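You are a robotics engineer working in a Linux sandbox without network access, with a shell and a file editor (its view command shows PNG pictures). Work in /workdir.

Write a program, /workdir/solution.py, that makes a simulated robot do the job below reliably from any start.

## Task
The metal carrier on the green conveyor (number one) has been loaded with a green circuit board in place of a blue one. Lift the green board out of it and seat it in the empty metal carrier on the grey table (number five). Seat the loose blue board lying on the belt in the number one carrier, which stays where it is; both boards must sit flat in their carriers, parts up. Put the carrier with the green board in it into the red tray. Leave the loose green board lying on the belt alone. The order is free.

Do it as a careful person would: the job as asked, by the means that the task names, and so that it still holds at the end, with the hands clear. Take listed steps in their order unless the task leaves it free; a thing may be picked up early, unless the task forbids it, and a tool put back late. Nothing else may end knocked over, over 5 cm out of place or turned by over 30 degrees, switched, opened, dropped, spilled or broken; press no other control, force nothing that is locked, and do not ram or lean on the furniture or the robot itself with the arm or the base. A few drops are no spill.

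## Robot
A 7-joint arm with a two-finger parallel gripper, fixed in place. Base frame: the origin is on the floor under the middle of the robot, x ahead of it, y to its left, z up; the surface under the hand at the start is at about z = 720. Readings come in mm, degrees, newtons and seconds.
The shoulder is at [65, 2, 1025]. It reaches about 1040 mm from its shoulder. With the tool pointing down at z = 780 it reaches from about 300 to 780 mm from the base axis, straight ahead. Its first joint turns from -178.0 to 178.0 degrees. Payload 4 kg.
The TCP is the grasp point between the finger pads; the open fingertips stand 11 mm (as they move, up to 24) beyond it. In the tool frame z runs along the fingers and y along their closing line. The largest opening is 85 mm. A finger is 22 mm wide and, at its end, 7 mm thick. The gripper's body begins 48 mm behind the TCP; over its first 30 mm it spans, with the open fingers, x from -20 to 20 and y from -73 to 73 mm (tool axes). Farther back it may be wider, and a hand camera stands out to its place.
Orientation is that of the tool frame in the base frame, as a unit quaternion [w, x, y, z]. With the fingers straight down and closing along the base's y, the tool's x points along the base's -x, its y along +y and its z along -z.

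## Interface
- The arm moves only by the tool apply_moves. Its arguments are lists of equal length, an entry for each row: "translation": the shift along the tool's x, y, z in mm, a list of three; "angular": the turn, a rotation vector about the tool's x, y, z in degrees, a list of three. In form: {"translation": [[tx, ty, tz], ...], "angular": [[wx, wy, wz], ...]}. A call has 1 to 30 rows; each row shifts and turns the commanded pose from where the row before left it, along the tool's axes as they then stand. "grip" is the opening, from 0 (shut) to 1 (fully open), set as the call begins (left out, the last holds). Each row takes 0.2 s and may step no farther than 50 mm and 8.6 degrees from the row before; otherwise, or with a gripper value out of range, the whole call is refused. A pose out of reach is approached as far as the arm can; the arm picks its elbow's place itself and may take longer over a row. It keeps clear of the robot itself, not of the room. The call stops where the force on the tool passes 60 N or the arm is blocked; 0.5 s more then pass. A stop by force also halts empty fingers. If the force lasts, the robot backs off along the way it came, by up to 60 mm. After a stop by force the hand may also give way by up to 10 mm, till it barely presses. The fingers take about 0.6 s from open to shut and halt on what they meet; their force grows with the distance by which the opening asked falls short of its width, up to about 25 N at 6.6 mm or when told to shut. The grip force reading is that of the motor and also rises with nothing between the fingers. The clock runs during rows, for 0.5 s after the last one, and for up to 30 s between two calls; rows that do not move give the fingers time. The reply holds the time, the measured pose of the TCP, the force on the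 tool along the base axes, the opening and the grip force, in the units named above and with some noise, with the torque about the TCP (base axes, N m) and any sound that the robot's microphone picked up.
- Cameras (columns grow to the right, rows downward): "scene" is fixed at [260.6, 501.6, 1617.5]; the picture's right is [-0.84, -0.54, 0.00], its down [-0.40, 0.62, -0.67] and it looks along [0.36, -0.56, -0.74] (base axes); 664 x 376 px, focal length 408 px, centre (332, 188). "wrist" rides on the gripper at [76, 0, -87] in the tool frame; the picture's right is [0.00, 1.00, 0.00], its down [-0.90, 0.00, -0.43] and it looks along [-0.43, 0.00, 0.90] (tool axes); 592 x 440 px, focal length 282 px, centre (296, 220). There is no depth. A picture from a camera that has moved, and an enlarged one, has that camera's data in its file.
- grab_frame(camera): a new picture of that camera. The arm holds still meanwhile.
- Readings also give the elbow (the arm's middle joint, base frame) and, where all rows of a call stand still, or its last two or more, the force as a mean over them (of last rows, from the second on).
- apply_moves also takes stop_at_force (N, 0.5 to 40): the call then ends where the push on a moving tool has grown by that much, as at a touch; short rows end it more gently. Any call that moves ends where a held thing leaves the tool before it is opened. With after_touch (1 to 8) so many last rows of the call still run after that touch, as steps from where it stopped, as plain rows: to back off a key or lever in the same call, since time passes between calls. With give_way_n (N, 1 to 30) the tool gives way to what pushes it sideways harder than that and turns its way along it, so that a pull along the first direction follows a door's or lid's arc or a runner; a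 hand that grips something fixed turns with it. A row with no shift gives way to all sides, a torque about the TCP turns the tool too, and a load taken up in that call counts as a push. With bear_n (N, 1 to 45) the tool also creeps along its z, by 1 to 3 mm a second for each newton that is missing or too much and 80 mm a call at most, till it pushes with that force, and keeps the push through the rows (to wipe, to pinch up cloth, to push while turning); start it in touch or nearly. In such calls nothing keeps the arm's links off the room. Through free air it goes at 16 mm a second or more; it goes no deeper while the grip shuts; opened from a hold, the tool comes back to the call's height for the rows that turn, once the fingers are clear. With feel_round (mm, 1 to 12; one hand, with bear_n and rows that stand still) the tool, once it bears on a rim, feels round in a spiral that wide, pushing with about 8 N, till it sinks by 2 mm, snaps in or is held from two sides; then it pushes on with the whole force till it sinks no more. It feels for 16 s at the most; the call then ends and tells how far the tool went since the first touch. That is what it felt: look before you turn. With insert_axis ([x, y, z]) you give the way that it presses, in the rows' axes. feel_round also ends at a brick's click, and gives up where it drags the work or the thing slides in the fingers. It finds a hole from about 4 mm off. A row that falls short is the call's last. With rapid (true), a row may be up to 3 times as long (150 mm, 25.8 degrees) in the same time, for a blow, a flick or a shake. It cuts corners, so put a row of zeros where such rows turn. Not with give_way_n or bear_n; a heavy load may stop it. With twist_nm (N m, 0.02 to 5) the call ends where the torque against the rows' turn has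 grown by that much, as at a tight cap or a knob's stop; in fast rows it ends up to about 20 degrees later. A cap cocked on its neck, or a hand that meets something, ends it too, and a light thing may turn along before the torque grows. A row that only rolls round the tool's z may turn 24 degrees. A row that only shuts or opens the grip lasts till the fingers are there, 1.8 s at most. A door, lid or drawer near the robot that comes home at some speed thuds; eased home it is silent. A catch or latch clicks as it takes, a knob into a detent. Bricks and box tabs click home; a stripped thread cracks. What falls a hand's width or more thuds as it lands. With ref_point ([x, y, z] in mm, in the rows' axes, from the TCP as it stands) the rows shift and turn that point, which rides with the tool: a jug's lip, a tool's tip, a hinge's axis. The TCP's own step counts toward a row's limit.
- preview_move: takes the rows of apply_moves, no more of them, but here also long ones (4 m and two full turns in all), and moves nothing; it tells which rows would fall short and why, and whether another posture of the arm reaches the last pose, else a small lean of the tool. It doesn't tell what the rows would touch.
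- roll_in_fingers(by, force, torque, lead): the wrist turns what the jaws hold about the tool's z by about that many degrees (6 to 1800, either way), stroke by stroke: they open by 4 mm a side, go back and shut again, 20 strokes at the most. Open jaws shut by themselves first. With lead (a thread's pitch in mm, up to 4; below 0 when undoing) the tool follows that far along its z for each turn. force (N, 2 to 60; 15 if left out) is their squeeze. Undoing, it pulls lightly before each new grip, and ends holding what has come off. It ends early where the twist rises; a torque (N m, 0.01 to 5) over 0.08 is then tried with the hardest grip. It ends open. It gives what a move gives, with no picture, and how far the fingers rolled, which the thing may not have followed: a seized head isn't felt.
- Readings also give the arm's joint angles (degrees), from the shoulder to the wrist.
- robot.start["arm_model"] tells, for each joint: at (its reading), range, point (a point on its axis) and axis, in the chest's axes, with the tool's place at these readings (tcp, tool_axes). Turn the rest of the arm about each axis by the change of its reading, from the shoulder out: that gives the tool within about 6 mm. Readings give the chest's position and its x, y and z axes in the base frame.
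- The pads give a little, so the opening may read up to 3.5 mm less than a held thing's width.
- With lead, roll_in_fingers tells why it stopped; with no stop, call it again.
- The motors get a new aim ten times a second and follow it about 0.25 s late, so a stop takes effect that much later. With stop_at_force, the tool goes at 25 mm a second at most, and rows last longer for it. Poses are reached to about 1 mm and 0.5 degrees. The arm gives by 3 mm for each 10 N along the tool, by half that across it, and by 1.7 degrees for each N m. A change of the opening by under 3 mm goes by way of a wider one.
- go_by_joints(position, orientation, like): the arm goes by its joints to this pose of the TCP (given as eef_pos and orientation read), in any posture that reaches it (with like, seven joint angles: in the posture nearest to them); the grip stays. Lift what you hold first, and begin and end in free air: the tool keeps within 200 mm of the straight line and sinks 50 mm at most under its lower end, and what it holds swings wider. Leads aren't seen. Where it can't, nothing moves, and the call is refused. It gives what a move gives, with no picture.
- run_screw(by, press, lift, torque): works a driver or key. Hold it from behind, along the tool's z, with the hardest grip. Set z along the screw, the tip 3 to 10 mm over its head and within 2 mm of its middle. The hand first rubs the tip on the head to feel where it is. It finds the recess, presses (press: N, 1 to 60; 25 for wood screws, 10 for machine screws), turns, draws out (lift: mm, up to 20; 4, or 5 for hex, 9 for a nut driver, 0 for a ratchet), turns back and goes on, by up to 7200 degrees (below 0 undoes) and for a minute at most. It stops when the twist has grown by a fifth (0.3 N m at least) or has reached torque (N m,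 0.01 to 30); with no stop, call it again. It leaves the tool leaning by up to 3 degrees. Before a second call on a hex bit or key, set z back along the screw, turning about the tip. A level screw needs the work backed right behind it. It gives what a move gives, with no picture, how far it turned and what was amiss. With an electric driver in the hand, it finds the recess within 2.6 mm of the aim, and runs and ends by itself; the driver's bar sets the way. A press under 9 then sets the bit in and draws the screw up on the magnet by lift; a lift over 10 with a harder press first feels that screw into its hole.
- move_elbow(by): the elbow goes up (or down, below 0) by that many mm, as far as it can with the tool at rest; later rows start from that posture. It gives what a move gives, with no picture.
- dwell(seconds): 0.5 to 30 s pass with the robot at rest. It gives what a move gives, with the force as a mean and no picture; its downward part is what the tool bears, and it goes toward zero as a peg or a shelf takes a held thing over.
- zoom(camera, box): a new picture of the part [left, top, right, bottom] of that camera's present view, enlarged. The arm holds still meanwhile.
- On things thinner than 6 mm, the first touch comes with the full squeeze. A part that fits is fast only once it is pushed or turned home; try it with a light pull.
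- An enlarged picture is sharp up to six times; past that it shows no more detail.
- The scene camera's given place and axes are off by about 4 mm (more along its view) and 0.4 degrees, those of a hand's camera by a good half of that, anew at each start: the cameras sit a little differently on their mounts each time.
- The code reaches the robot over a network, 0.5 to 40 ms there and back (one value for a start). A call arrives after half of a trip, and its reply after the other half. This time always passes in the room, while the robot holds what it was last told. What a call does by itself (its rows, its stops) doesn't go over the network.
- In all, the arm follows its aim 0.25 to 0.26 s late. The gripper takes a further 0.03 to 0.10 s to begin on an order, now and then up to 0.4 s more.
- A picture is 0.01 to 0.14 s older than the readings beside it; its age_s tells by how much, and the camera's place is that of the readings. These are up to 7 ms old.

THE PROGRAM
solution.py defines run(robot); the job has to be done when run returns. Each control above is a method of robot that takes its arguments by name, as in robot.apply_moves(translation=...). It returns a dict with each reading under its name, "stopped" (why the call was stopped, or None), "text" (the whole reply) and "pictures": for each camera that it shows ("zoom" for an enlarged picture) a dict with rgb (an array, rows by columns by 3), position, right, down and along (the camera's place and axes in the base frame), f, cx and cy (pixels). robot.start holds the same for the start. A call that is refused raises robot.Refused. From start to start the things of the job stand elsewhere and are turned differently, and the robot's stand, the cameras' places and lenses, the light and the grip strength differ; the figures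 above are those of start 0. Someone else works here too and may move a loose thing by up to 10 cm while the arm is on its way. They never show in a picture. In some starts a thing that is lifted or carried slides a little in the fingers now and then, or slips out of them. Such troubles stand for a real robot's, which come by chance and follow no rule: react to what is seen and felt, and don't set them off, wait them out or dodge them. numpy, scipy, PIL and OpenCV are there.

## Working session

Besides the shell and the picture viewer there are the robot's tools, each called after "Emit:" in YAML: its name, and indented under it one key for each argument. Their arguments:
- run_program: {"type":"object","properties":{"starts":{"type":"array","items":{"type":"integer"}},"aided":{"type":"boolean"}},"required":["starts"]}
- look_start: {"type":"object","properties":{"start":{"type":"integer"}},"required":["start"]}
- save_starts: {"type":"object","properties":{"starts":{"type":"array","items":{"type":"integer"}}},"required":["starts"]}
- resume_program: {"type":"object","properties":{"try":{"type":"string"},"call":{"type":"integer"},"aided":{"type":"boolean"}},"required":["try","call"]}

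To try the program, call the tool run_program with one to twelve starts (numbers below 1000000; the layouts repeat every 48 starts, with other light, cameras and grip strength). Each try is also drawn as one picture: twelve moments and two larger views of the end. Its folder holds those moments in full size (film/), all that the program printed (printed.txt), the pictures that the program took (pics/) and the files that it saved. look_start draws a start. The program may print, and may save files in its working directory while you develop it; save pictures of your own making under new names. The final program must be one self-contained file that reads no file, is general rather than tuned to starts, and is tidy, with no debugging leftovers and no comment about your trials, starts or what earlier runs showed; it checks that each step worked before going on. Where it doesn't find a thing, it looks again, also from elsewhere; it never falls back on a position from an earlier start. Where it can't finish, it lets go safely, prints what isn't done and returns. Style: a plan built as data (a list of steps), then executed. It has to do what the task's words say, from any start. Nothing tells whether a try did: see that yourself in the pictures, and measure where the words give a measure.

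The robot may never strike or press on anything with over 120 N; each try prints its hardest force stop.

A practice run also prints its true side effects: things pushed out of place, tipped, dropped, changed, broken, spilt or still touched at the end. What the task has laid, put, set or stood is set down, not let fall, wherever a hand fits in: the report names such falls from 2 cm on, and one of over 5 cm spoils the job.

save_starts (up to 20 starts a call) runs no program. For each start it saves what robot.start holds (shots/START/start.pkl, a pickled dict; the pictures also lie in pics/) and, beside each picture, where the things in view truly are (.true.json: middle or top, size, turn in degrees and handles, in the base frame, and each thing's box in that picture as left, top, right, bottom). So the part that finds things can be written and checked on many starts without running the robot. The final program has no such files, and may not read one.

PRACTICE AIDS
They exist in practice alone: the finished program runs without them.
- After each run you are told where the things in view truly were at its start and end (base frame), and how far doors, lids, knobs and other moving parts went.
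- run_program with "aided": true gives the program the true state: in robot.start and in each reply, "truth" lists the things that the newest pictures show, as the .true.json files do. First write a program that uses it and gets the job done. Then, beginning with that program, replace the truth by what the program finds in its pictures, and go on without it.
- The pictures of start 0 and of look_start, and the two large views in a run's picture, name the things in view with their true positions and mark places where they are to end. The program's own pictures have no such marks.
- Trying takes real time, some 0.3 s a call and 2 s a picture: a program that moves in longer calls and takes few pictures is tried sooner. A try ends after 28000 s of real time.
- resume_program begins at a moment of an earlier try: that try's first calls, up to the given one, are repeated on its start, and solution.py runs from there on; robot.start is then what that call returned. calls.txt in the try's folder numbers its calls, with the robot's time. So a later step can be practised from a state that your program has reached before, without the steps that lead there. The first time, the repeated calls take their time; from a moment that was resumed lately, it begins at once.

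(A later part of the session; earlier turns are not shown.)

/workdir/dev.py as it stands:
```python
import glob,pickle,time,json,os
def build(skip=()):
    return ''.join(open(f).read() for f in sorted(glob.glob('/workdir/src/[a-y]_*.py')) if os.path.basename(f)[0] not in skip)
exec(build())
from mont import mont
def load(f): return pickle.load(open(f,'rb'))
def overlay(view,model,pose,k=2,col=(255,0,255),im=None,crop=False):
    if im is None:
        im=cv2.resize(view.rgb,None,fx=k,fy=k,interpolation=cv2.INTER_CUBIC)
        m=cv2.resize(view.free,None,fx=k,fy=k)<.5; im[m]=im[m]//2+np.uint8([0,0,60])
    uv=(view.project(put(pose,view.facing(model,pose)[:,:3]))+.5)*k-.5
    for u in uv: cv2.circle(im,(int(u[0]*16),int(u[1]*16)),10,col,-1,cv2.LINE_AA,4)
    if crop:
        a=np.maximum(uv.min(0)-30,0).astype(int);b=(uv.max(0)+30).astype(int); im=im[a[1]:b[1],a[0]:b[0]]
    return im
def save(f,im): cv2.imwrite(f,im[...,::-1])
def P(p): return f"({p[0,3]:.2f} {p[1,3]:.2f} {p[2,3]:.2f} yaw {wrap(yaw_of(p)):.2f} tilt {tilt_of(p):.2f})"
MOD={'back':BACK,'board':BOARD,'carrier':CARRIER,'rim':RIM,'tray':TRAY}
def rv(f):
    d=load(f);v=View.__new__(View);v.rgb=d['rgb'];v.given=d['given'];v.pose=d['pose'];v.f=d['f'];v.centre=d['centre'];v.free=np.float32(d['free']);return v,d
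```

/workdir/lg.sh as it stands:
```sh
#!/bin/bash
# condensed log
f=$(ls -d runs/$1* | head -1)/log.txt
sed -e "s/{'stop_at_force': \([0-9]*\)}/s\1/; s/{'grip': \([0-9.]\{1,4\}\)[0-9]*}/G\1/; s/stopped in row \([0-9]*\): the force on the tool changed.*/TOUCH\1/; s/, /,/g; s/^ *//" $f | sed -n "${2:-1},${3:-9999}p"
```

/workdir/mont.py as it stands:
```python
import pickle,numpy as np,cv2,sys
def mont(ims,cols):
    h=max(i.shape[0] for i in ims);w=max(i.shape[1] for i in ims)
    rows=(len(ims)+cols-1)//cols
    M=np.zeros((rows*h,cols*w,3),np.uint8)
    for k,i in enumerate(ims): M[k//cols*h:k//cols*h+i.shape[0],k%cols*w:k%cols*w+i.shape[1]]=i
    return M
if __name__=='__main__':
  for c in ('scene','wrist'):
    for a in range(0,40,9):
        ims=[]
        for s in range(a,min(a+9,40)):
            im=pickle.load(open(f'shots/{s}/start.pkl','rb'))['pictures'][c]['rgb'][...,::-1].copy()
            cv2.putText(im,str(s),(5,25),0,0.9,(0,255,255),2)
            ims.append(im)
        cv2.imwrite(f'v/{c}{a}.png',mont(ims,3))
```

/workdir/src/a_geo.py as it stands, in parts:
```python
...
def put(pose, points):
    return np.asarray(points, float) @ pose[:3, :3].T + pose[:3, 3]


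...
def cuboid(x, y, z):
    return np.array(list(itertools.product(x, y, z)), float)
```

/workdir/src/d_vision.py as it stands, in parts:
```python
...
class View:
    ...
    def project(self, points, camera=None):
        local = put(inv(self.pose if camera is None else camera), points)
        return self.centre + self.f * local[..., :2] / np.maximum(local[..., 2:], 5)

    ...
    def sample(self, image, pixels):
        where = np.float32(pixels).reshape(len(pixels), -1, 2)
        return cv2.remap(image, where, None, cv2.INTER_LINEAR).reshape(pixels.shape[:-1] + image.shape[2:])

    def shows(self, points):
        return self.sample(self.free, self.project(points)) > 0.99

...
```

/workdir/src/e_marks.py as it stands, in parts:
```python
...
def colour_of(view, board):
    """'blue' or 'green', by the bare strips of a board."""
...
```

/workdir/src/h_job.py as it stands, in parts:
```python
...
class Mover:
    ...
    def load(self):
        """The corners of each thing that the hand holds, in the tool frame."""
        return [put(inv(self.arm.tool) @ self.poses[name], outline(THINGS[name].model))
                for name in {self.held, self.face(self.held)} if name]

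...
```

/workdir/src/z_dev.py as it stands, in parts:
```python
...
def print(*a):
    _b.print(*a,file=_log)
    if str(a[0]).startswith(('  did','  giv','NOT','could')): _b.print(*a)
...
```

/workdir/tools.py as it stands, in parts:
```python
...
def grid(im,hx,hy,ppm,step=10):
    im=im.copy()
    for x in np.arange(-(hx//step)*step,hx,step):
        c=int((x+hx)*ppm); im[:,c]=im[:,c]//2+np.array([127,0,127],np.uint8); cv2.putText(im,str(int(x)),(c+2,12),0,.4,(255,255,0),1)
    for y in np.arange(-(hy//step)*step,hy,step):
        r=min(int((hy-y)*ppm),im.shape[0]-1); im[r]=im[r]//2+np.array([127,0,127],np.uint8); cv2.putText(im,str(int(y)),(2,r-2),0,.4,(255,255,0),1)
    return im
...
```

```bash
cd /workdir; ./lg.sh 025_start51 | awk '/lay the blue/{f=1} f' | cut -c1-200 | head -120
```

```text
lay the blue board ready
given up for now: no better place for the blue board can be reached
seat the blue board in carrier one
#90 t187 n26  [755.8,-439.6,938.6] F[-0.9,0.0,-1.0] g76.0 q[-21,68,63,27,-62,74,13]  
L25 board q0.63 (831.9 -485.0 851.4 y-82.1 t0.2) from (830.5 -485.8 851.0 y-82.1 t0.0) s2.8
#92 t189 n5  [731.4,-425.9,1018.4] F[0.3,0.8,-0.7] g76.0 q[-20,61,66,28,-62,80,13]  
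sweep 62 851.0 ['0.33(832.3 -485.2 851.0 y-81.8 t0.0)','0.14(911.0 -487.7 851.0 y-100.9 t0.0)','0.13(767.3 -511.4 851.0 y-180.0 t0.0)']
sweep 62 873.0 ['0.16(773.0 -468.7 873.0 y-180.0 t0.0)','0.15(828.0 -481.2 873.0 y-81.8 t0.0)','0.14(883.0 -512.4 873.0 y51.8 t0.0)']
L26 board q0.61 (832.0 -485.2 851.4 y-82.1 t0.0) from (830.5 -485.8 851.0 y-82.1 t0.0) s2.9
L27 board q0.03 (834.6 -546.3 853.5 y-91.9 t1.8) from (830.5 -560.8 851.0 y-82.1 t0.0) s2.8
PRINT q0.60 (831.9 -485.1 851.5 y-82.2 t0.0)
L28 board q0.05 (826.1 -425.5 856.5 y-88.8 t7.9) from (830.5 -410.8 851.0 y-82.1 t0.0) s2.9
PRINT q0.65 (831.9 -485.1 851.5 y-82.1 t0.0)
L29 board q0.10 (768.8 -488.3 851.9 y-86.7 t0.7) from (755.5 -485.8 851.0 y-82.1 t0.0) s2.9
PRINT q0.64 (832.0 -485.2 851.3 y-82.1 t0.0)
L30 board q0.09 (755.5 -552.9 853.7 y-77.8 t3.5) from (755.5 -560.8 851.0 y-82.1 t0.0) s2.9
PRINT q0.58 (832.0 -485.2 851.6 y-82.2 t0.1)
L31 board q0.06 (768.6 -406.8 857.0 y-81.1 t4.5) from (755.5 -410.8 851.0 y-82.1 t0.0) s3.0
PRINT q0.00 
L32 board q0.06 (912.9 -493.0 855.9 y-88.5 t2.1) from (905.5 -485.8 851.0 y-82.1 t0.0) s2.9
PRINT q0.61 (831.9 -485.1 851.5 y-82.1 t0.0)
L33 board q0.04 (912.5 -564.5 855.3 y-76.6 t5.0) from (905.5 -560.8 851.0 y-82.1 t0.0) s2.8
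PRINT q0.61 (831.9 -485.2 851.4 y-82.1 t0.0)
L34 board q0.05 (912.0 -419.8 849.8 y-83.4 t1.8) from (905.5 -410.8 851.0 y-82.1 t0.0) s2.8
PRINT q0.00 
sweep 62 850.0 ['0.31(911.3 -347.6 850.0 y5.3 t0.0)','0.29(778.8 -690.1 850.0 y0.0 t0.0)','0.29(796.3 -467.6 850.0 y79.4 t0.0)']
sweep 62 865.0 ['0.28(903.4 -360.8 865.0 y0.0 t0.0)','0.28(783.4 -553.3 865.0 y5.3 t0.0)','0.28(803.4 -455.8 865.0 y42.4 t0.0)']
sweep 62 880.0 ['0.32(783.0 -566.4 880.0 y5.3 t0.0)','0.28(893.0 -403.9 880.0 y0.0 t0.0)','0.28(798.0 -498.9 880.0 y-84.7 t0.0)']
#104 t206 n8  [755.2,-313.5,1049.0] F[0.1,-0.8,-0.4] g76.0 q[-16,56,60,32,-65,86,42]  
sweep 62 851.0 ['0.27(832.3 -485.7 851.0 y-81.8 t0.0)','0.20(857.3 -143.2 851.0 y90.0 t0.0)','0.19(923.5 -500.7 851.0 y0.0 t0.0)']
sweep 62 873.0 ['0.20(853.3 -158.1 873.0 y90.0 t0.0)','0.17(912.1 -476.9 873.0 y0.0 t0.0)','0.16(849.6 -215.6 873.0 y90.0 t0.0)']
L35 board q0.63 (831.7 -485.2 851.6 y-82.1 t0.1) from (832.3 -485.7 851.0 y-81.8 t0.0) s3.1
#107 t217 n9  [754.7,-438.4,936.8] F[-0.6,-0.2,0.4] g76.0 q[-21,68,63,28,-62,73,14]  
L36 board q0.67 (832.0 -485.3 851.6 y-82.1 t0.2) from (831.8 -485.6 851.0 y-82.1 t0.0) s2.8
did not work: the blue board cannot be made out
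seat the blue board in carrier one
#109 t218 n4  [756.0,-438.8,937.7] F[-0.8,1.2,0.3] g76.0 q[-20,68,66,28,-65,74,15]  
L37 board q0.66 (832.3 -484.8 851.6 y-82.1 t0.1) from (831.8 -485.6 851.0 y-82.1 t0.0) s2.8
#111 t220 n5  [732.1,-423.2,1017.3] F[-1.1,-0.7,0.0] g76.0 q[-19,61,65,29,-61,79,14]  
sweep 62 851.0 ['0.35(831.9 -485.3 851.0 y-81.8 t0.0)','0.14(911.9 -487.8 851.0 y-100.9 t0.0)','0.13(768.1 -476.6 851.0 y-180.0 t0.0)']
sweep 62 873.0 ['0.15(773.7 -468.9 873.0 y-180.0 t0.0)','0.14(828.7 -480.1 873.0 y-81.8 t0.0)','0.13(883.7 -511.4 873.0 y51.8 t0.0)']
L38 board q0.63 (831.9 -485.0 851.5 y-82.2 t0.1) from (831.8 -485.6 851.0 y-82.1 t0.0) s2.9
L39 board q0.02 (827.2 -548.1 848.8 y-76.1 t4.7) from (831.8 -560.6 851.0 y-82.1 t0.0) s2.8
PRINT q0.54 (831.8 -485.0 851.9 y-82.3 t0.8)
L40 board q0.05 (827.8 -424.2 854.2 y-90.3 t6.5) from (831.8 -410.6 851.0 y-82.1 t0.0) s2.9
PRINT q0.21 (831.7 -484.4 858.2 y-82.1 t25.8)
L41 board q0.12 (745.7 -496.9 851.0 y-82.0 t1.8) from (756.8 -485.6 851.0 y-82.1 t0.0) s2.9
PRINT q0.63 (831.9 -485.1 851.3 y-82.1 t0.0)
L42 board q0.07 (755.4 -554.4 855.5 y-76.8 t1.2) from (756.8 -560.6 851.0 y-82.1 t0.0) s2.9
PRINT q0.48 (830.0 -483.2 859.1 y-86.6 t15.1)
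L43 board q0.06 (763.3 -417.3 852.5 y-82.1 t3.8) from (756.8 -410.6 851.0 y-82.1 t0.0) s2.9
PRINT q0.00 
L44 board q0.09 (918.1 -477.3 848.2 y-86.9 t2.4) from (906.8 -485.6 851.0 y-82.1 t0.0) s2.8
PRINT q0.61 (831.9 -485.0 851.5 y-82.2 t0.0)
L45 board q0.05 (914.0 -565.7 852.7 y-72.6 t2.2) from (906.8 -560.6 851.0 y-82.1 t0.0) s2.8
PRINT q0.58 (773.3 -447.0 1088.9 y-81.8 t47.9)
L46 board q0.05 (910.2 -418.9 852.4 y-82.7 t1.0) from (906.8 -410.6 851.0 y-82.1 t0.0) s2.8
PRINT q0.00 
sweep 62 850.0 ['0.30(910.6 -349.1 850.0 y5.3 t0.0)','0.29(780.6 -689.1 850.0 y-5.3 t0.0)','0.28(795.6 -466.6 850.0 y79.4 t0.0)']
sweep 62 865.0 ['0.28(902.6 -357.3 865.0 y5.3 t0.0)','0.28(805.1 -454.8 865.0 y42.4 t0.0)','0.27(782.6 -569.8 865.0 y5.3 t0.0)']
sweep 62 880.0 ['0.31(782.1 -560.4 880.0 y0.0 t0.0)','0.28(782.1 -632.9 880.0 y5.3 t0.0)','0.28(799.6 -497.9 880.0 y-84.7 t0.0)']
#123 t236 n8  [753.7,-313.1,1049.3] F[0.7,-1.3,-0.3] g76.0 q[-16,56,58,32,-64,86,42]  
sweep 62 851.0 ['0.24(832.0 -486.4 851.0 y-81.8 t0.0)','0.17(857.0 -143.9 851.0 y90.0 t0.0)','0.14(923.2 -495.2 851.0 y0.0 t0.0)']
sweep 62 873.0 ['0.20(853.2 -157.6 873.0 y90.0 t0.0)','0.18(911.9 -477.6 873.0 y0.0 t0.0)','0.14(795.7 -438.9 873.0 y-128.2 t0.0)']
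L47 board q0.65 (831.8 -485.2 851.7 y-82.2 t0.1) from (832.0 -486.4 851.0 y-81.8 t0.0) s3.1
#126 t247 n9  [755.1,-437.2,936.8] F[-0.3,-0.6,0.6] g76.0 q[-20,68,64,29,-63,73,15]  
L48 board q0.68 (832.0 -485.1 851.4 y-82.1 t0.2) from (831.9 -485.6 851.0 y-82.1 t0.0) s2.8
did not work: the blue board cannot be made out
seat the blue board in carrier one
#128 t249 n4  [755.1,-438.7,936.6] F[-0.5,0.3,1.6] g76.0 q[-20,68,64,29,-63,73,15]  
L49 board q0.68 (831.5 -485.1 850.9 y-82.1 t0.2) from (831.9 -485.6 851.0 y-82.1 t0.0) s2.8
#130 t251 n6  [732.9,-422.5,1015.5] F[0.4,0.2,1.4] g76.0 q[-19,61,67,30,-63,80,15]  
sweep 62 851.0 ['0.36(832.3 -485.4 851.0 y-81.8 t0.0)','0.14(767.3 -512.9 851.0 y-180.0 t0.0)','0.14(769.8 -422.9 851.0 y-120.0 t0.0)']
sweep 62 873.0 ['0.14(772.9 -469.0 873.0 y-180.0 t0.0)','0.14(821.6 -480.2 873.0 y-84.5 t0.0)','0.13(882.9 -512.7 873.0 y54.5 t0.0)']
L50 board q0.62 (831.9 -485.1 851.5 y-82.1 t0.1) from (831.9 -485.6 851.0 y-82.1 t0.0) s2.9
L51 board q0.03 (835.1 -545.7 854.0 y-91.1 t1.6) from (831.9 -560.6 851.0 y-82.1 t0.0) s2.9
PRINT q0.22 (831.9 -484.6 851.5 y-85.3 t7.3)
L52 board q0.05 (827.3 -424.0 856.3 y-90.4 t4.4) from (831.9 -410.6 851.0 y-82.1 t0.0) s2.9
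PRINT q0.65 (831.8 -485.0 851.5 y-82.2 t0.0)
L53 board q0.12 (745.7 -497.0 850.9 y-82.0 t1.7) from (756.9 -485.6 851.0 y-82.1 t0.0) s2.9
PRINT q0.64 (831.9 -485.1 851.4 y-82.1 t0.0)
L54 board q0.07 (755.5 -554.3 855.4 y-76.9 t1.2) from (756.9 -560.6 851.0 y-82.1 t0.0) s2.9
PRINT q0.56 (831.9 -485.1 851.5 y-82.2 t0.0)
L55 board q0.06 (764.0 -417.3 851.6 y-81.2 t2.4) from (756.9 -410.6 851.0 y-82.1 t0.0) s2.9
PRINT q0.00 
L56 board q0.07 (913.2 -493.3 855.2 y-88.9 t1.8) from (906.9 -485.6 851.0 y-82.1 t0.0) s2.8
PRINT q0.63 (831.9 -485.1 851.3 y-82.1 t0.0)
L57 board q0.04 (916.7 -570.1 849.0 y-74.6 t3.0) from (906.9 -560.6 851.0 y-82.1 t0.0) s2.8
PRINT q0.24 (833.7 -486.1 843.8 y-84.5 t18.1)
L58 board q0.05 (909.5 -418.6 853.4 y-82.1 t1.0) from (906.9 -410.6 851.0 y-82.1 t0.0) s2.8
PRINT q0.00 
sweep 62 850.0 ['0.30(911.2 -350.7 850.0 y5.3 t0.0)','0.29(778.7 -690.7 850.0 y0.0 t0.0)','0.27(796.2 -465.7 850.0 y79.4 t0.0)']
sweep 62 865.0 ['0.28(903.2 -358.9 865.0 y0.0 t0.0)','0.27(783.2 -551.4 865.0 y5.3 t0.0)','0.27(778.2 -648.9 865.0 y0.0 t0.0)']
sweep 62 880.0 ['0.32(782.7 -559.6 880.0 y-5.3 t0.0)','0.27(800.2 -497.1 880.0 y-84.7 t0.0)','0.27(892.7 -369.6 880.0 y0.0 t0.0)']
#142 t266 n8  [755.1,-314.8,1049.6] F[0.2,-0.1,0.0] g76.0 q[-17,56,57,30,-64,86,41]  
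sweep 62 851.0 ['0.24(832.3 -486.2 851.0 y-81.8 t0.0)','0.21(857.3 -143.7 851.0 y90.0 t0.0)','0.19(923.6 -494.9 851.0 y0.0 t0.0)']
sweep 62 873.0 ['0.17(912.2 -481.2 873.0 y0.0 t0.0)','0.16(867.2 -216.2 873.0 y90.0 t0.0)','0.16(861.0 -125.0 873.0 y90.0 t0.0)']
L59 board q0.62 (831.8 -485.1 851.5 y-82.1 t0.1) from (832.3 -486.2 851.0 y-81.8 t0.0) s3.1
#145 t278 n9  [756.6,-437.1,936.9] F[-0.1,-0.5,0.4] g76.0 q[-20,68,63,28,-63,73,14]  
L60 board q0.68 (832.0 -485.0 851.6 y-82.1 t0.1) from (831.9 -485.4 851.0 y-82.1 t0.0) s2.8
did not work: the blue board cannot be made out
seat the blue board in carrier one
#147 t279 n2  [756.0,-438.8,938.4] F[-0.6,1.1,-0.5] g76.0 q[-21,68,63,28,-63,73,14]  
L61 board q0.66 (832.0 -485.3 851.4 y-82.1 t0.2) from (831.9 -485.4 851.0 y-82.1 t0.0) s2.8
#149 t281 n5  [734.3,-424.0,1018.3] F[0.6,-0.9,0.6] g76.0 q[-20,62,66,27,-62,80,14]  
sweep 62 851.0 ['0.34(832.3 -485.1 851.0 y-81.8 t0.0)','0.14(772.3 -511.3 851.0 y130.9 t0.0)','0.13(769.8 -423.8 851.0 y-120.0 t0.0)']
sweep 62 873.0 ['0.15(773.0 -468.6 873.0 y-180.0 t0.0)','0.14(821.7 -479.8 873.0 y-84.5 t0.0)','0.13(773.0 -553.6 873.0 y-180.0 t0.0)']
L62 board q0.64 (831.6 -485.2 851.4 y-82.1 t0.0) from (831.9 -485.4 851.0 y-82.1 t0.0) s2.9
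L63 board q0.03 (834.7 -546.2 853.3 y-91.4 t1.2) from (831.9 -560.4 851.0 y-82.1 t0.0) s2.8
PRINT q0.61 (831.6 -485.2 851.6 y-82.1 t0.2)
L64 board q0.05 (826.3 -425.1 853.3 y-89.2 t4.5) from (831.9 -410.4 851.0 y-82.1 t0.0) s2.9
PRINT q0.65 (831.5 -485.1 851.6 y-82.1 t0.2)
L65 board q0.12 (745.4 -497.0 851.3 y-82.1 t1.5) from (756.9 -485.4 851.0 y-82.1 t0.0) s2.9
PRINT q0.27 (825.9 -480.6 884.7 y-78.0 t39.7)
L66 board q0.07 (753.5 -552.2 851.2 y-81.3 t0.5) from (756.9 -560.4 851.0 y-82.1 t0.0) s2.9
PRINT q0.00 
L67 board q0.05 (762.5 -417.6 849.3 y-81.7 t7.6) from (756.9 -410.4 851.0 y-82.1 t0.0) s2.8
PRINT q0.00 
L68 board q0.06 (914.7 -493.2 853.2 y-89.6 t2.9) from (906.9 -485.4 851.0 y-82.1 t0.0) s2.8
PRINT q0.63 (831.6 -485.2 851.5 y-82.1 t0.1)
```

View /workdir/runs/025_start51/film.png

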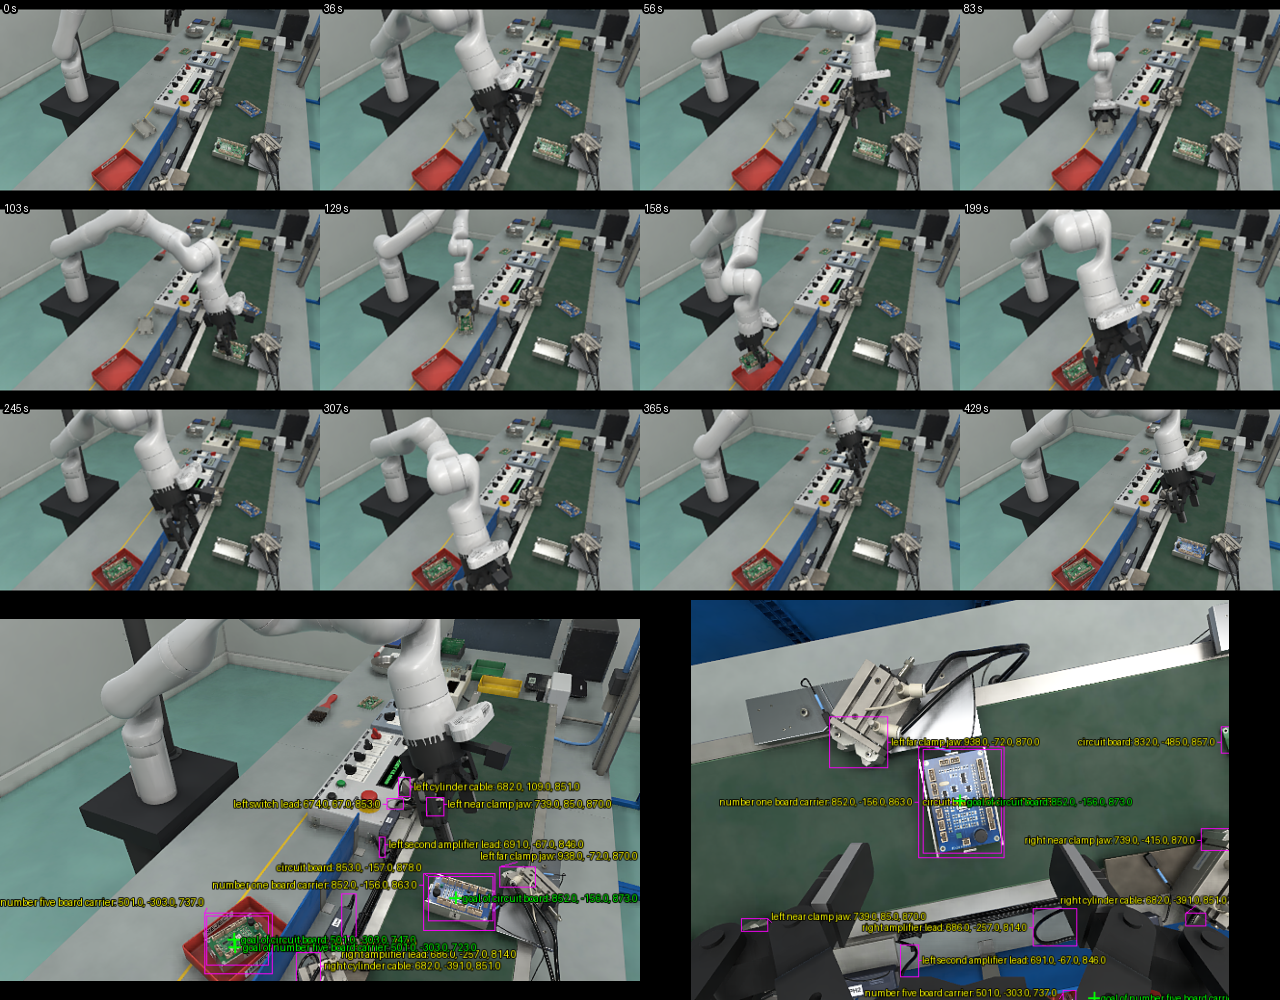

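```bash
cd /workdir; cat src/d_vision.py; ./lg.sh 025_start51 | head -40 | cut -c1-200; cat sh.py
```

```text
# ---------------------------------------------------------------- seeing


class View:
    """A picture, its camera, and what the hand and its load hide of it."""

    def __init__(self, picture, mount=np.eye(4), screens=()):
        self.rgb = np.ascontiguousarray(picture['rgb'], np.uint8)
        self.given = framed(picture['position'], [picture[axis] for axis in ('right', 'down', 'along')])
        self.pose = self.given @ mount
        self.f, self.centre = picture['f'], np.array([picture['cx'], picture['cy']]) - 0.5
        self.free = np.zeros(self.rgb.shape[:2], np.float32)
        self.free[2:-2, 2:-2] = 1
        self.hide(screens)

    def hide(self, screens):
        for corners in screens:
            cv2.fillConvexPoly(self.free, cv2.convexHull(self.project(corners).astype(np.int32)), 0)

    def project(self, points, camera=None):
        local = put(inv(self.pose if camera is None else camera), points)
        return self.centre + self.f * local[..., :2] / np.maximum(local[..., 2:], 5)

    def ground(self, pixels, z):
        rays = np.insert((np.asarray(pixels) - self.centre) / self.f, 2, 1, axis=-1) @ self.pose[:3, :3].T
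        return self.pose[:3, 3] + rays * (z - self.pose[2, 3]) / rays[..., 2:]

    def scale(self, pose):
        return self.f / max(50.0, (inv(self.pose) @ pose)[2, 3])

    def tone(self, model, blur):
        return cv2.GaussianBlur(self.rgb @ np.float32(model.tone), (0, 0), blur)

    def sample(self, image, pixels):
        where = np.float32(pixels).reshape(len(pixels), -1, 2)
        return cv2.remap(image, where, None, cv2.INTER_LINEAR).reshape(pixels.shape[:-1] + image.shape[2:])

    def shows(self, points):
        return self.sample(self.free, self.project(points)) > 0.99

    def facing(self, model, pose):
        eye = put(inv(pose), self.pose[:3, 3])
        return model.edges[((eye - model.edges[:, :3]) * model.edges[:, 6:]).sum(1) > 0]


def sweep(view, model, guess, reach, swing, grain, allowed=None):
    """Match the model's edges to the picture within reach and swing of a guess; the best poses first."""
    size = fft.next_fast_len(int(2 * (reach + np.hypot(*model.size[:2]) / 2) / grain) + 4)
    axis = (np.arange(size) - size // 2) * grain
    plane = np.dstack([*np.meshgrid(axis, axis), np.zeros((size, size))])
    image = view.tone(model, max(0.4, 0.5 * grain * view.scale(guess)))
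    order = 1 if model.signed else 2
    layers = {}
    for z in np.unique(model.edges[:, 2]):
        pixels = view.project(put(guess, plane + z * UP))
        gy, gx = np.gradient(cv2.GaussianBlur(view.sample(image, pixels), (0, 0), 0.7))
        clear = cv2.erode(view.sample(view.free, pixels), np.ones((3, 3))) > 0.99
        layers[z] = fft.fft2(clear * ((gx + 1j * gy) / np.sqrt(gx ** 2 + gy ** 2 + 9)) ** order)
    best, yaws = np.full((size, size), -1.0), np.zeros((size, size))
    count = int(np.ceil(min(swing, model.period / 2) / (2.2 * grain)))
    for yaw in np.linspace(-1, 1, 2 * count + 1) * min(swing, model.period / 2):
        edges, spin, total = view.facing(model, guess @ turn(z=yaw)), np.exp(1j * np.radians(yaw)), 0
        for z in np.unique(edges[:, 2]):
            layer = edges[edges[:, 2] == z]
            spots = (layer[:, 0] + 1j * layer[:, 1]) * spin / grain
            stamp = np.zeros((size, size), np.complex64)
            np.add.at(stamp, (np.rint(spots.imag).astype(int), np.rint(spots.real).astype(int)),
                      ((layer[:, 3] + 1j * layer[:, 4]) * spin) ** order)
            total = total + layers[z] * fft.fft2(stamp).conj()
        score = fft.ifft2(total).real / len(edges)
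        yaws[score > best] = yaw
        best = np.maximum(best, score)
    best[np.abs(plane).max(-1) > reach] = -1
    if allowed:
        best[~allowed(put(guess, plane))] = -1
    found = []
    while len(found) < 3 and best.max() > 0:
        row, column = np.unravel_index(best.argmax(), best.shape)
        found.append((best[row, column], guess @ flat(axis[column], axis[row], 0, yaws[row, column])))
        best[np.hypot(*np.meshgrid(axis - axis[column], axis - axis[row])) < 50] = -1
    return found


Trace = namedtuple('Trace', 'points pixels normals weights')


def trace(view, model, pose, span):
    """For each edge point in sight, the picture's edge within a span (mm) across it."""
    edges = view.facing(model, pose)
    edges = edges[view.shows(put(pose, edges[:, :3]))]
    if len(edges) < 20:
        return None
    points, normals = edges[:, :3], edges[:, 3:6]
    pixels = view.project(put(pose, points))
    along = view.project(put(pose, points + np.cross(normals, UP))) - pixels
    across = along[:, ::-1] * (1, -1) / np.linalg.norm(along, axis=1, keepdims=True)
    wide = max(1.2, span * view.scale(pose))
    steps = np.arange(-round(2 * wide) - 2, round(2 * wide) + 3) / 2
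    lines = pixels[:, None] + steps[:, None] * across[:, None]
    image = view.tone(model, 0.7)
    slope = view.sample(image, lines + across[:, None] / 2) - view.sample(image, lines - across[:, None] / 2)
    slope = slope if model.signed else np.abs(slope)
    left, middle, right = slope[:, :-2], slope[:, 1:-1], slope[:, 2:]
    merit = np.sqrt(np.maximum(middle, 0)) * ((middle >= left) & (middle > right)) * np.exp(-(steps[1:-1] / wide) ** 2)
    peak = np.arange(len(points)), merit.argmax(1)
    left, middle, right = left[peak], middle[peak], right[peak]
    offset = steps[1:-1][peak[1]] + np.clip((right - left) / np.maximum(2 * middle - left - right, 1e-6), -1, 1) / 4
    weights = (merit[peak] > 0) * middle ** 2 / (middle ** 2 + 16)
    return Trace(points, pixels + offset[:, None] * across, across, weights)


def misfit(view, traced, pose, camera=None):
    return ((view.project(put(pose, traced.points), camera) - traced.pixels) * traced.normals).sum(1)


def nudge(values):
    x, y, yaw, z, roll, pitch = np.pad(values, (0, 6 - len(values)))
    return shift(x, y, z) @ turn(roll, pitch, yaw)


def fit(view, model, pose, freedom=3, spans=None):
    """Settle a pose on the picture's edges. Gives the share of them that agree, and the pose."""
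    for span in spans or model.spans:
        traced = trace(view, model, pose, span)
        if traced is None:
            return 0.0, pose
        tight = max(0.4, 0.3 * span * view.scale(pose))
        step = least_squares(lambda v: np.r_[traced.weights * misfit(view, traced, pose @ nudge(v)), 0.3 * v],
                             np.zeros(freedom), loss='cauchy', f_scale=tight, max_nfev=8).x
        pose = pose @ nudge(step)
    close = np.abs(misfit(view, traced, pose)) < max(0.6, model.slack * view.scale(pose))
    return float(np.mean(close * traced.weights)), pose


def locate(view, model, guess, reach=14, swing=9):
    """Match finely near a guess, then fit. Gives the share of edges that agree, and the pose."""
    found = sweep(view, model, guess, reach, swing, 0.45 * model.grain)
    return fit(view, model, found[0][1], model.freedom) if found else (0.0, guess)


def landmarks(view):
    finder = cv2.SIFT_create(contrastThreshold=0.02)
    spots, marks = finder.detectAndCompute(view.rgb[..., 0].copy(), np.uint8(view.free))
    return np.reshape([spot.pt for spot in spots], (-1, 2)), marks


def locate_by_print(view, earlier, earlier_pose):
    """Like locate, for a board at any turn and tilt, by the small parts that an earlier view showed on it."""
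    (before, old), (now, new) = landmarks(earlier), landmarks(view)
    if min(len(before), len(now)) < 20:
        return 0.0, earlier_pose
    on_board = put(inv(earlier_pose), earlier.ground(before, earlier_pose[2, 3] + PRINT)) * (1, 1, 0)
    pairs = [(best.queryIdx, best.trainIdx) for best, second in cv2.BFMatcher().knnMatch(old, new, 2)
             if best.distance < 0.8 * second.distance and (np.abs(on_board[best.queryIdx, :2]) < (20, 46)).all()]
    if len(pairs) < 12:
        return 0.0, earlier_pose
    points, pixels = on_board[[a for a, _ in pairs]], now[[b for _, b in pairs]]
    agree = cv2.findHomography(points[:, :2], pixels, cv2.RANSAC, 3.0)[1].ravel() > 0
    if agree.sum() < 10:
        return 0.0, earlier_pose
    _, turns, shifts, _ = cv2.solvePnPGeneric(points[agree], (pixels[agree] - view.centre) / view.f, np.eye(3), None,
                                              flags=cv2.SOLVEPNP_IPPE)
    poses = [view.pose @ shift(*place.ravel()) @ turn(*np.degrees(spin.ravel())) @ shift(z=-PRINT)
             for spin, place in zip(turns, shifts) if np.isfinite([spin, place]).all()]
    fits = [fit(view, BOARD, pose, 6, (2.5, 1.5, 1.0, 0.6, 0.5)) for pose in poses if pose[2, 2] > 0.3]
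    return max(fits, key=lambda result: result[0], default=(0.0, earlier_pose))


find the cell
ease the arm
#1 t7 n0  [466.1,-63.3,1069.5] F[-0.5,0.1,0.2] g84.7 q[33,14,54,92,-13,76,23]  
find the parts
#2 t9 n11  [483.4,-265.0,1016.6] F[-0.1,-0.2,0.2] g84.7 q[-3,30,51,82,-27,76,55]  
sweep 68 720.0 ['0.64(472.1 -58.3 720.0 y62.3 t0.0)','0.34(484.9 -347.9 720.0 y72.7 t0.0)','0.31(577.7 -327.1 720.0 y-3.5 t0.0)']
L1 carrier q0.84 (473.3 -57.7 720.1 y61.5 t0.2) from (472.1 -58.3 720.0 y62.3 t0.0) s2.7
sweep 160 720.0 ['0.96(500.9 -302.2 720.0 y74.1 t0.0)','0.46(518.4 -252.2 720.0 y68.8 t0.0)','0.42(485.9 -352.2 720.0 y74.1 t0.0)']
L2 tray q0.97 (499.9 -303.7 720.0 y72.7 t0.0) from (500.9 -302.2 720.0 y74.1 t0.0) s2.1
#6 t14 n14  [756.0,-313.6,1049.2] F[0.3,-0.5,0.1] g84.7 q[-20,54,41,30,-49,82,39]  
sweep 62 851.0 ['0.25(853.1 -149.6 851.0 y-90.0 t0.0)','0.24(830.6 -485.8 851.0 y-81.8 t0.0)','0.18(921.8 -494.6 851.0 y0.0 t0.0)']
sweep 62 873.0 ['0.49(851.7 -159.5 873.0 y-90.0 t0.0)','0.18(910.5 -477.0 873.0 y0.0 t0.0)','0.17(846.7 -218.3 873.0 y90.0 t0.0)']
L3 board q0.72 (852.1 -158.8 872.3 y-90.1 t0.0) from (851.7 -159.5 873.0 y-90.0 t0.0) s3.3
sweep 62 851.0 ['0.25(853.1 -149.6 851.0 y-90.0 t0.0)','0.24(830.6 -485.8 851.0 y-81.8 t0.0)','0.18(921.8 -494.6 851.0 y0.0 t0.0)']
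sweep 62 873.0 ['0.49(851.7 -159.5 873.0 y-90.0 t0.0)','0.18(910.5 -477.0 873.0 y0.0 t0.0)','0.17(846.7 -218.3 873.0 y90.0 t0.0)']
L4 board q0.62 (830.5 -485.9 850.8 y-82.1 t0.1) from (830.6 -485.8 851.0 y-81.8 t0.0) s3.1
sweep 62 851.0 ['0.25(853.1 -149.6 851.0 y-90.0 t0.0)','0.24(830.6 -485.8 851.0 y-81.8 t0.0)','0.18(921.8 -494.6 851.0 y0.0 t0.0)']
L5 board q0.26 (860.0 -149.9 851.0 y-91.8 t4.2) from (853.1 -149.6 851.0 y-90.0 t0.0) s3.2
L6 board q0.12 (921.3 -495.3 850.3 y0.6 t2.4) from (921.8 -494.6 851.0 y0.0 t0.0) s4.2
calibrate the hand camera
#12 t45 n9  [820.8,-177.7,957.8] F[0.4,0.0,0.8] g84.7 q[-14,60,32,36,-54,74,64]  
L7 board q0.73 (852.3 -159.2 872.4 y-90.1 t0.2) from (851.9 -159.2 873.0 y-90.1 t0.0) s2.8
#14 t48 n10  [816.2,-153.0,957.8] F[-0.4,-0.1,0.4] g84.7 q[8,53,48,59,-50,53,27]  
L8 board q0.71 (851.7 -158.3 872.4 y-90.1 t0.1) from (851.9 -159.2 873.0 y-90.1 t0.0) s3.0
#16 t50 n10  [829.6,-131.5,958.5] F[0.8,-0.7,-0.6] g84.7 q[15,65,67,37,-41,71,-34]  
L9 board q0.70 (852.0 -157.2 872.2 y-90.1 t0.1) from (851.9 -159.2 873.0 y-90.1 t0.0) s2.9
make room round carrier five
PICK five w68 m1.00 at (473.2 -57.6 720.0 y61.6 t0.0) tips 6.0 tool (473.2 -57.6 743.1 y151.6 t0.0)
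#18 t56 n3 G1.0 [829.7,-131.5,958.8] F[0.9,-1.0,0.1] g84.7 q[15,65,67,37,-41,71,-34]  
#19 t61 n22  [475.8,-59.9,830.9] F[-0.5,0.4,0.1] g84.7 q[28,41,55,111,-43,51,21]  
L10 carrier q0.92 (474.1 -56.9 719.7 y61.6 t0.1) from (473.2 -57.6 720.0 y61.6 t0.0) s3.0
#21 t62 n3 G0.96 [476.3,-59.7,831.2] F[-0.7,0.1,0.2] g81.8 q[28,41,55,110,-43,51,20]  
#22 t64 n4  [474.2,-54.9,779.7] F[0.9,0.8,0.0] g82.4 q[24,46,48,112,-49,45,25]  
#23 t65 n7 s5 [474.8,-57.2,756.0] F[-0.1,0.1,0.5] g82.4 q[22,48,45,113,-52,42,27]  
#24 t67 n5 s5 [475.6,-57.7,742.4] F[-0.6,0.0,0.0] g82.4 q[21,50,44,113,-55,41,29]  
#25 t68 n1 s5 [474.1,-57.1,743.3] F[0.0,0.1,0.5] g81.8 q[21,50,44,113,-55,41,29]  
#26 t69 n3 G0.0 [474.0,-57.3,743.2] F[-0.7,-0.1,-0.7] g67.9 q[22,50,44,114,-55,40,29]  
#27 t71 n7  [473.5,-57.1,752.6] F[-0.1,0.4,-0.8] g67.9 q[22,48,45,114,-53,41,28]  
#28 t76 n11  [471.1,-40.3,787.0] F[0.5,-0.5,-0.5] g67.9 q[31,48,57,114,-54,50,-4]  
L11 carrier q0.74 (471.4 -40.3 764.1 y30.0 t0.2) from (471.5 -40.2 763.8 y30.1 t0.3) s3.1
from dev import *
import sys
run=glob.glob(f'runs/{sys.argv[1]}*')[0];ims=[]
k=1.0 if len(sys.argv)>6 else 1.4
for n in sys.argv[2:]:
    v,d=rv(f'{run}/L{n}.pkl');im=overlay(v,MOD[d['model']],d['res'],k,col=(0,255,255) if d['model']=='tray' else (255,0,255));cv2.putText(im,f"L{n} {d['q']:.2f}",(5,20),0,.6,(255,255,0),2);ims.append(im)
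save('v/a.png',mont(ims,2 if len(ims)<5 else 3))
```

```bash
cd /workdir; cat src/e_marks.py; python3 - <<'E'
from dev import *
ims=[]
for n in (3,4,25,35,36,7):
    v,d=rv(f'runs/025_start51/L{n}.pkl');im=v.rgb.copy();cv2.putText(im,f"L{n} {colour_of(v,d['res'])}",(5,20),0,.6,(255,255,0),2);ims.append(im)
save('v/a.png',mont(ims,3))
E
```

```text
def colours(view):
    hue, saturation, value = cv2.cvtColor(view.rgb, cv2.COLOR_RGB2HSV).transpose(2, 0, 1)
    vivid = (saturation > 95) & (value > 60) & (view.free > 0)
    return vivid & (hue > 17) & (hue < 34), vivid & ((hue < 9) | (hue > 171))


def find_yellow_line(view):
    """A frame that is turned like the cell's and lies right but for its place along the line."""
    points = view.ground(np.argwhere(colours(view)[0])[:, ::-1], TABLE)[:, :2]
    points = points[np.linalg.norm(points, axis=1) < 1000]
    if len(points) < 100:
        return None

    def on_line(angle):
        offsets = points @ (np.cos(angle), np.sin(angle))
        counts, limits = np.histogram(offsets, np.arange(-1000, 1000, 4))
        return np.abs(offsets - limits[np.convolve(counts, np.ones(3), 'same').argmax()] - 2) < 8

    points = points[max(map(on_line, np.radians(np.arange(0, 180, 0.5))), key=np.sum)]
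    middle = points.mean(0)
    along, across = np.linalg.svd(points - middle, full_matrices=False)[2]
    if np.ptp(points @ along) < 250:
        return None
    return flat(*middle, 0, angle_of(across * np.sign(across @ middle))) @ shift(-YELLOW_LINE)


def find_cell(view, line):
    """The cell's frame, from the red cap with a yellow collar that stands beside the line."""
    yellow, red = colours(view)
    count, labels, stats, centres = cv2.connectedComponentsWithStats(np.uint8(red))
    for index in range(1, count):
        spot = view.ground(centres[index], STOP_CAP)
        x, y, _ = put(inv(line), spot)
        area = stats[index, cv2.CC_STAT_AREA] / view.scale(shift(*spot)) ** 2
        if abs(x) < 25 and 900 < area < 2800:
            around = cv2.dilate(np.uint8(labels == index), np.ones((7, 7))) > 0
            if (around & yellow).sum() > 15 and view.free[around].all():
                return line @ shift(0, y)
    return None


def colour_of(view, board):
    """'blue' or 'green', by the bare strips of a board."""
    spots = cuboid(np.linspace(-17, 17, 18), np.linspace(-45, 45, 46), [1.6])
    spots = put(board, spots)
    _, green, blue = view.sample(np.float32(view.rgb), view.project(spots))[view.shows(spots)].T
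    return 'blue' if np.percentile(blue - green, 80) > np.percentile(green - blue, 80) else 'green'




def is_plain(view, board):
    """Whether the middle of a board is without parts, as on its solder side."""
    spots = put(board, cuboid(np.linspace(-17, 17, 35), np.linspace(-35, 35, 71), [11]))
    red = view.sample(np.float32(view.rgb[..., 0]), view.project(spots)).reshape(35, 71)
    return np.percentile(np.abs(np.diff(red, axis=0)), 90) < 35
```

View /workdir/v/a.png

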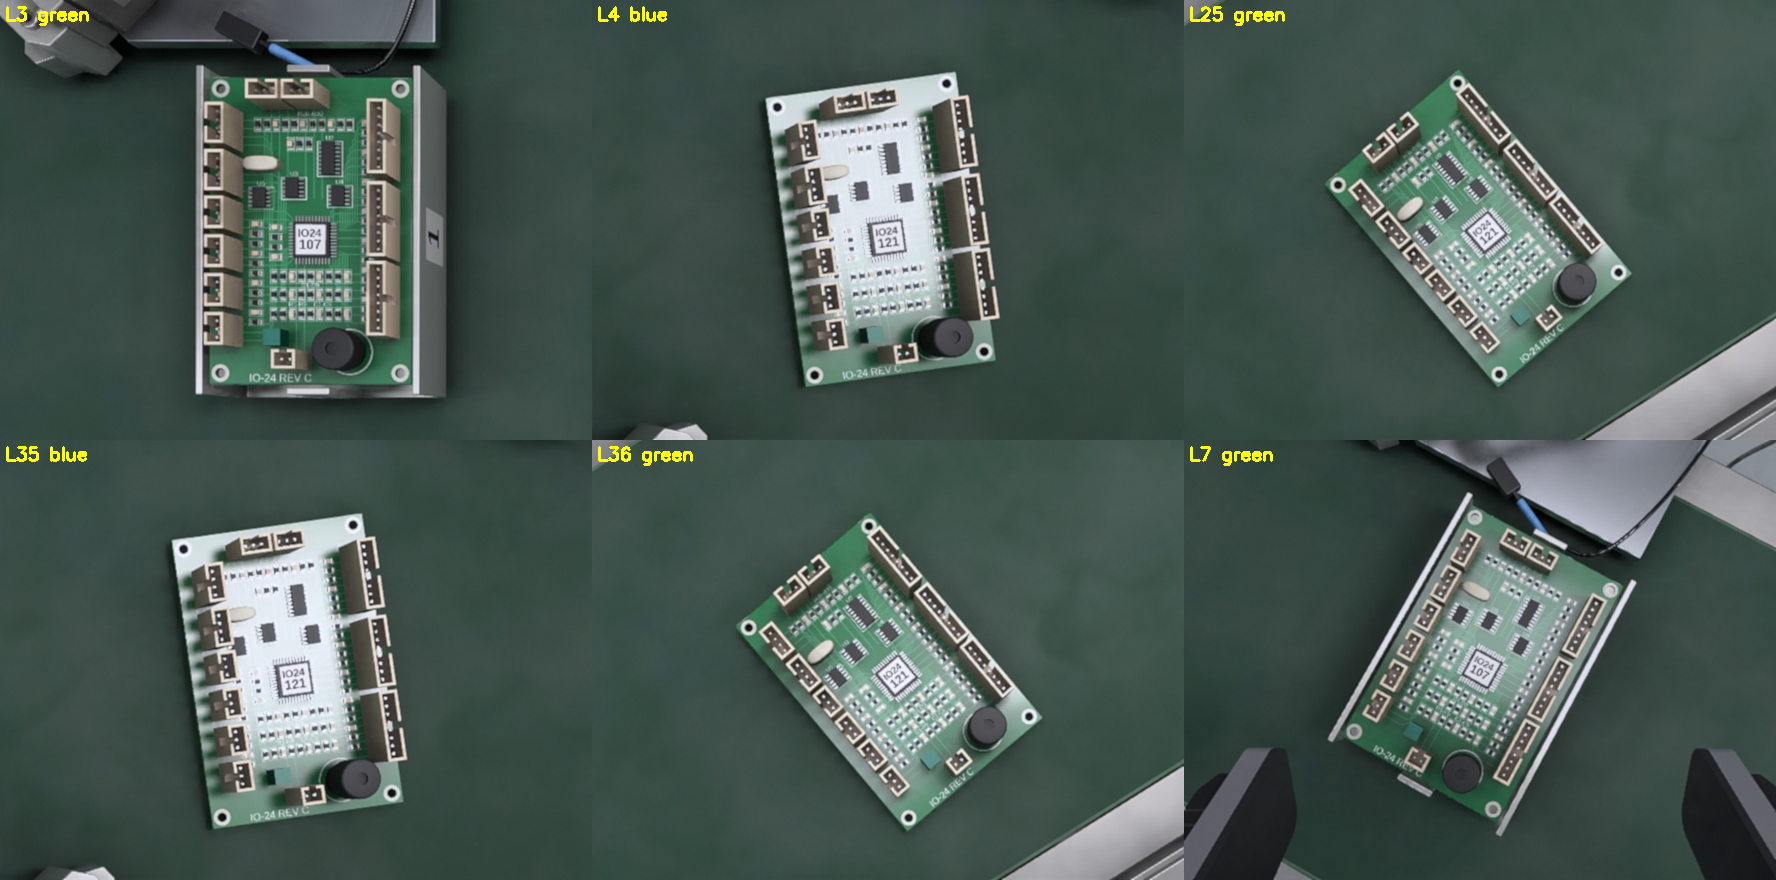

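```bash
cd /workdir; cat > t12.py <<'E'
from dev import *
out=[]
for f in sorted(glob.glob('runs/*/L*.pkl')):
    try: v,d=rv(f)
    except Exception as e: continue
    if d['model'] not in('board','back') or d['q']<0.5: continue
    z=1.6 if d['model']=='board' else 11
    spots=put(d['res'],cuboid(np.linspace(-29,29,30),np.linspace(-45,45,46),[z]))
    s=v.sample(np.float32(v.rgb),v.project(spots));ok=v.shows(spots)
    if ok.sum()<50: continue
    out.append((f,d['model'],colour_of(v,d['res']),np.uint8(s),ok,d['res'][:3,3]))
pickle.dump(out,open('/tmp/cols.pkl','wb'));print(len(out))
E
time python3 t12.py; du -sh runs
```

```text
1468
4.7G	runs
real	0m17.882s
user	0m6.736s
sys	0m3.285s
```

```bash
cd /workdir; cat > t13.py <<'E'
import pickle,numpy as np
import matplotlib; matplotlib.use('Agg'); import matplotlib.pyplot as plt
D=pickle.load(open('/tmp/cols.pkl','rb'))
fig,ax=plt.subplots(2,3,figsize=(16,10))
for a,(pc,off) in zip(ax.ravel(),[(80,60),(90,60),(95,60),(80,200),(90,200),(95,200)]):
    R=[]
    for f,m,c,s,ok,p in D:
        r,g,b=np.float32(s[ok]).T;mx=np.max([r,g,b],0)+off
        R.append((np.percentile((g-np.maximum(r,b))/mx,pc),np.percentile((b-np.maximum(r,g))/mx,pc),c=='blue',m=='back'))
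    R=np.array(R);a.scatter(R[:,0],R[:,1],c=np.where(R[:,2]>0,'b','g'),s=np.where(R[:,3]>0,40,6));a.set_title(f'{pc} {off}');a.plot([0,.3],[0,.3],'k:');a.grid()
    if (pc,off)==(90,60):
        for i in np.argsort(abs(R[:,0]-R[:,1]))[:14]: print(D[i][0],D[i][1],D[i][2],R[i,:2].round(3),D[i][5].round(),D[i][4].mean().round(2))
plt.tight_layout();plt.savefig('v/a.png',dpi=80)
E
python3 t13.py
```

```text
Traceback (most recent call last):
  File "/workdir/t13.py", line 2, in <module>
    import matplotlib; matplotlib.use('Agg'); import matplotlib.pyplot as plt
    ^^^^^^^^^^^^^^^^^
ModuleNotFoundError: No module named 'matplotlib'
```

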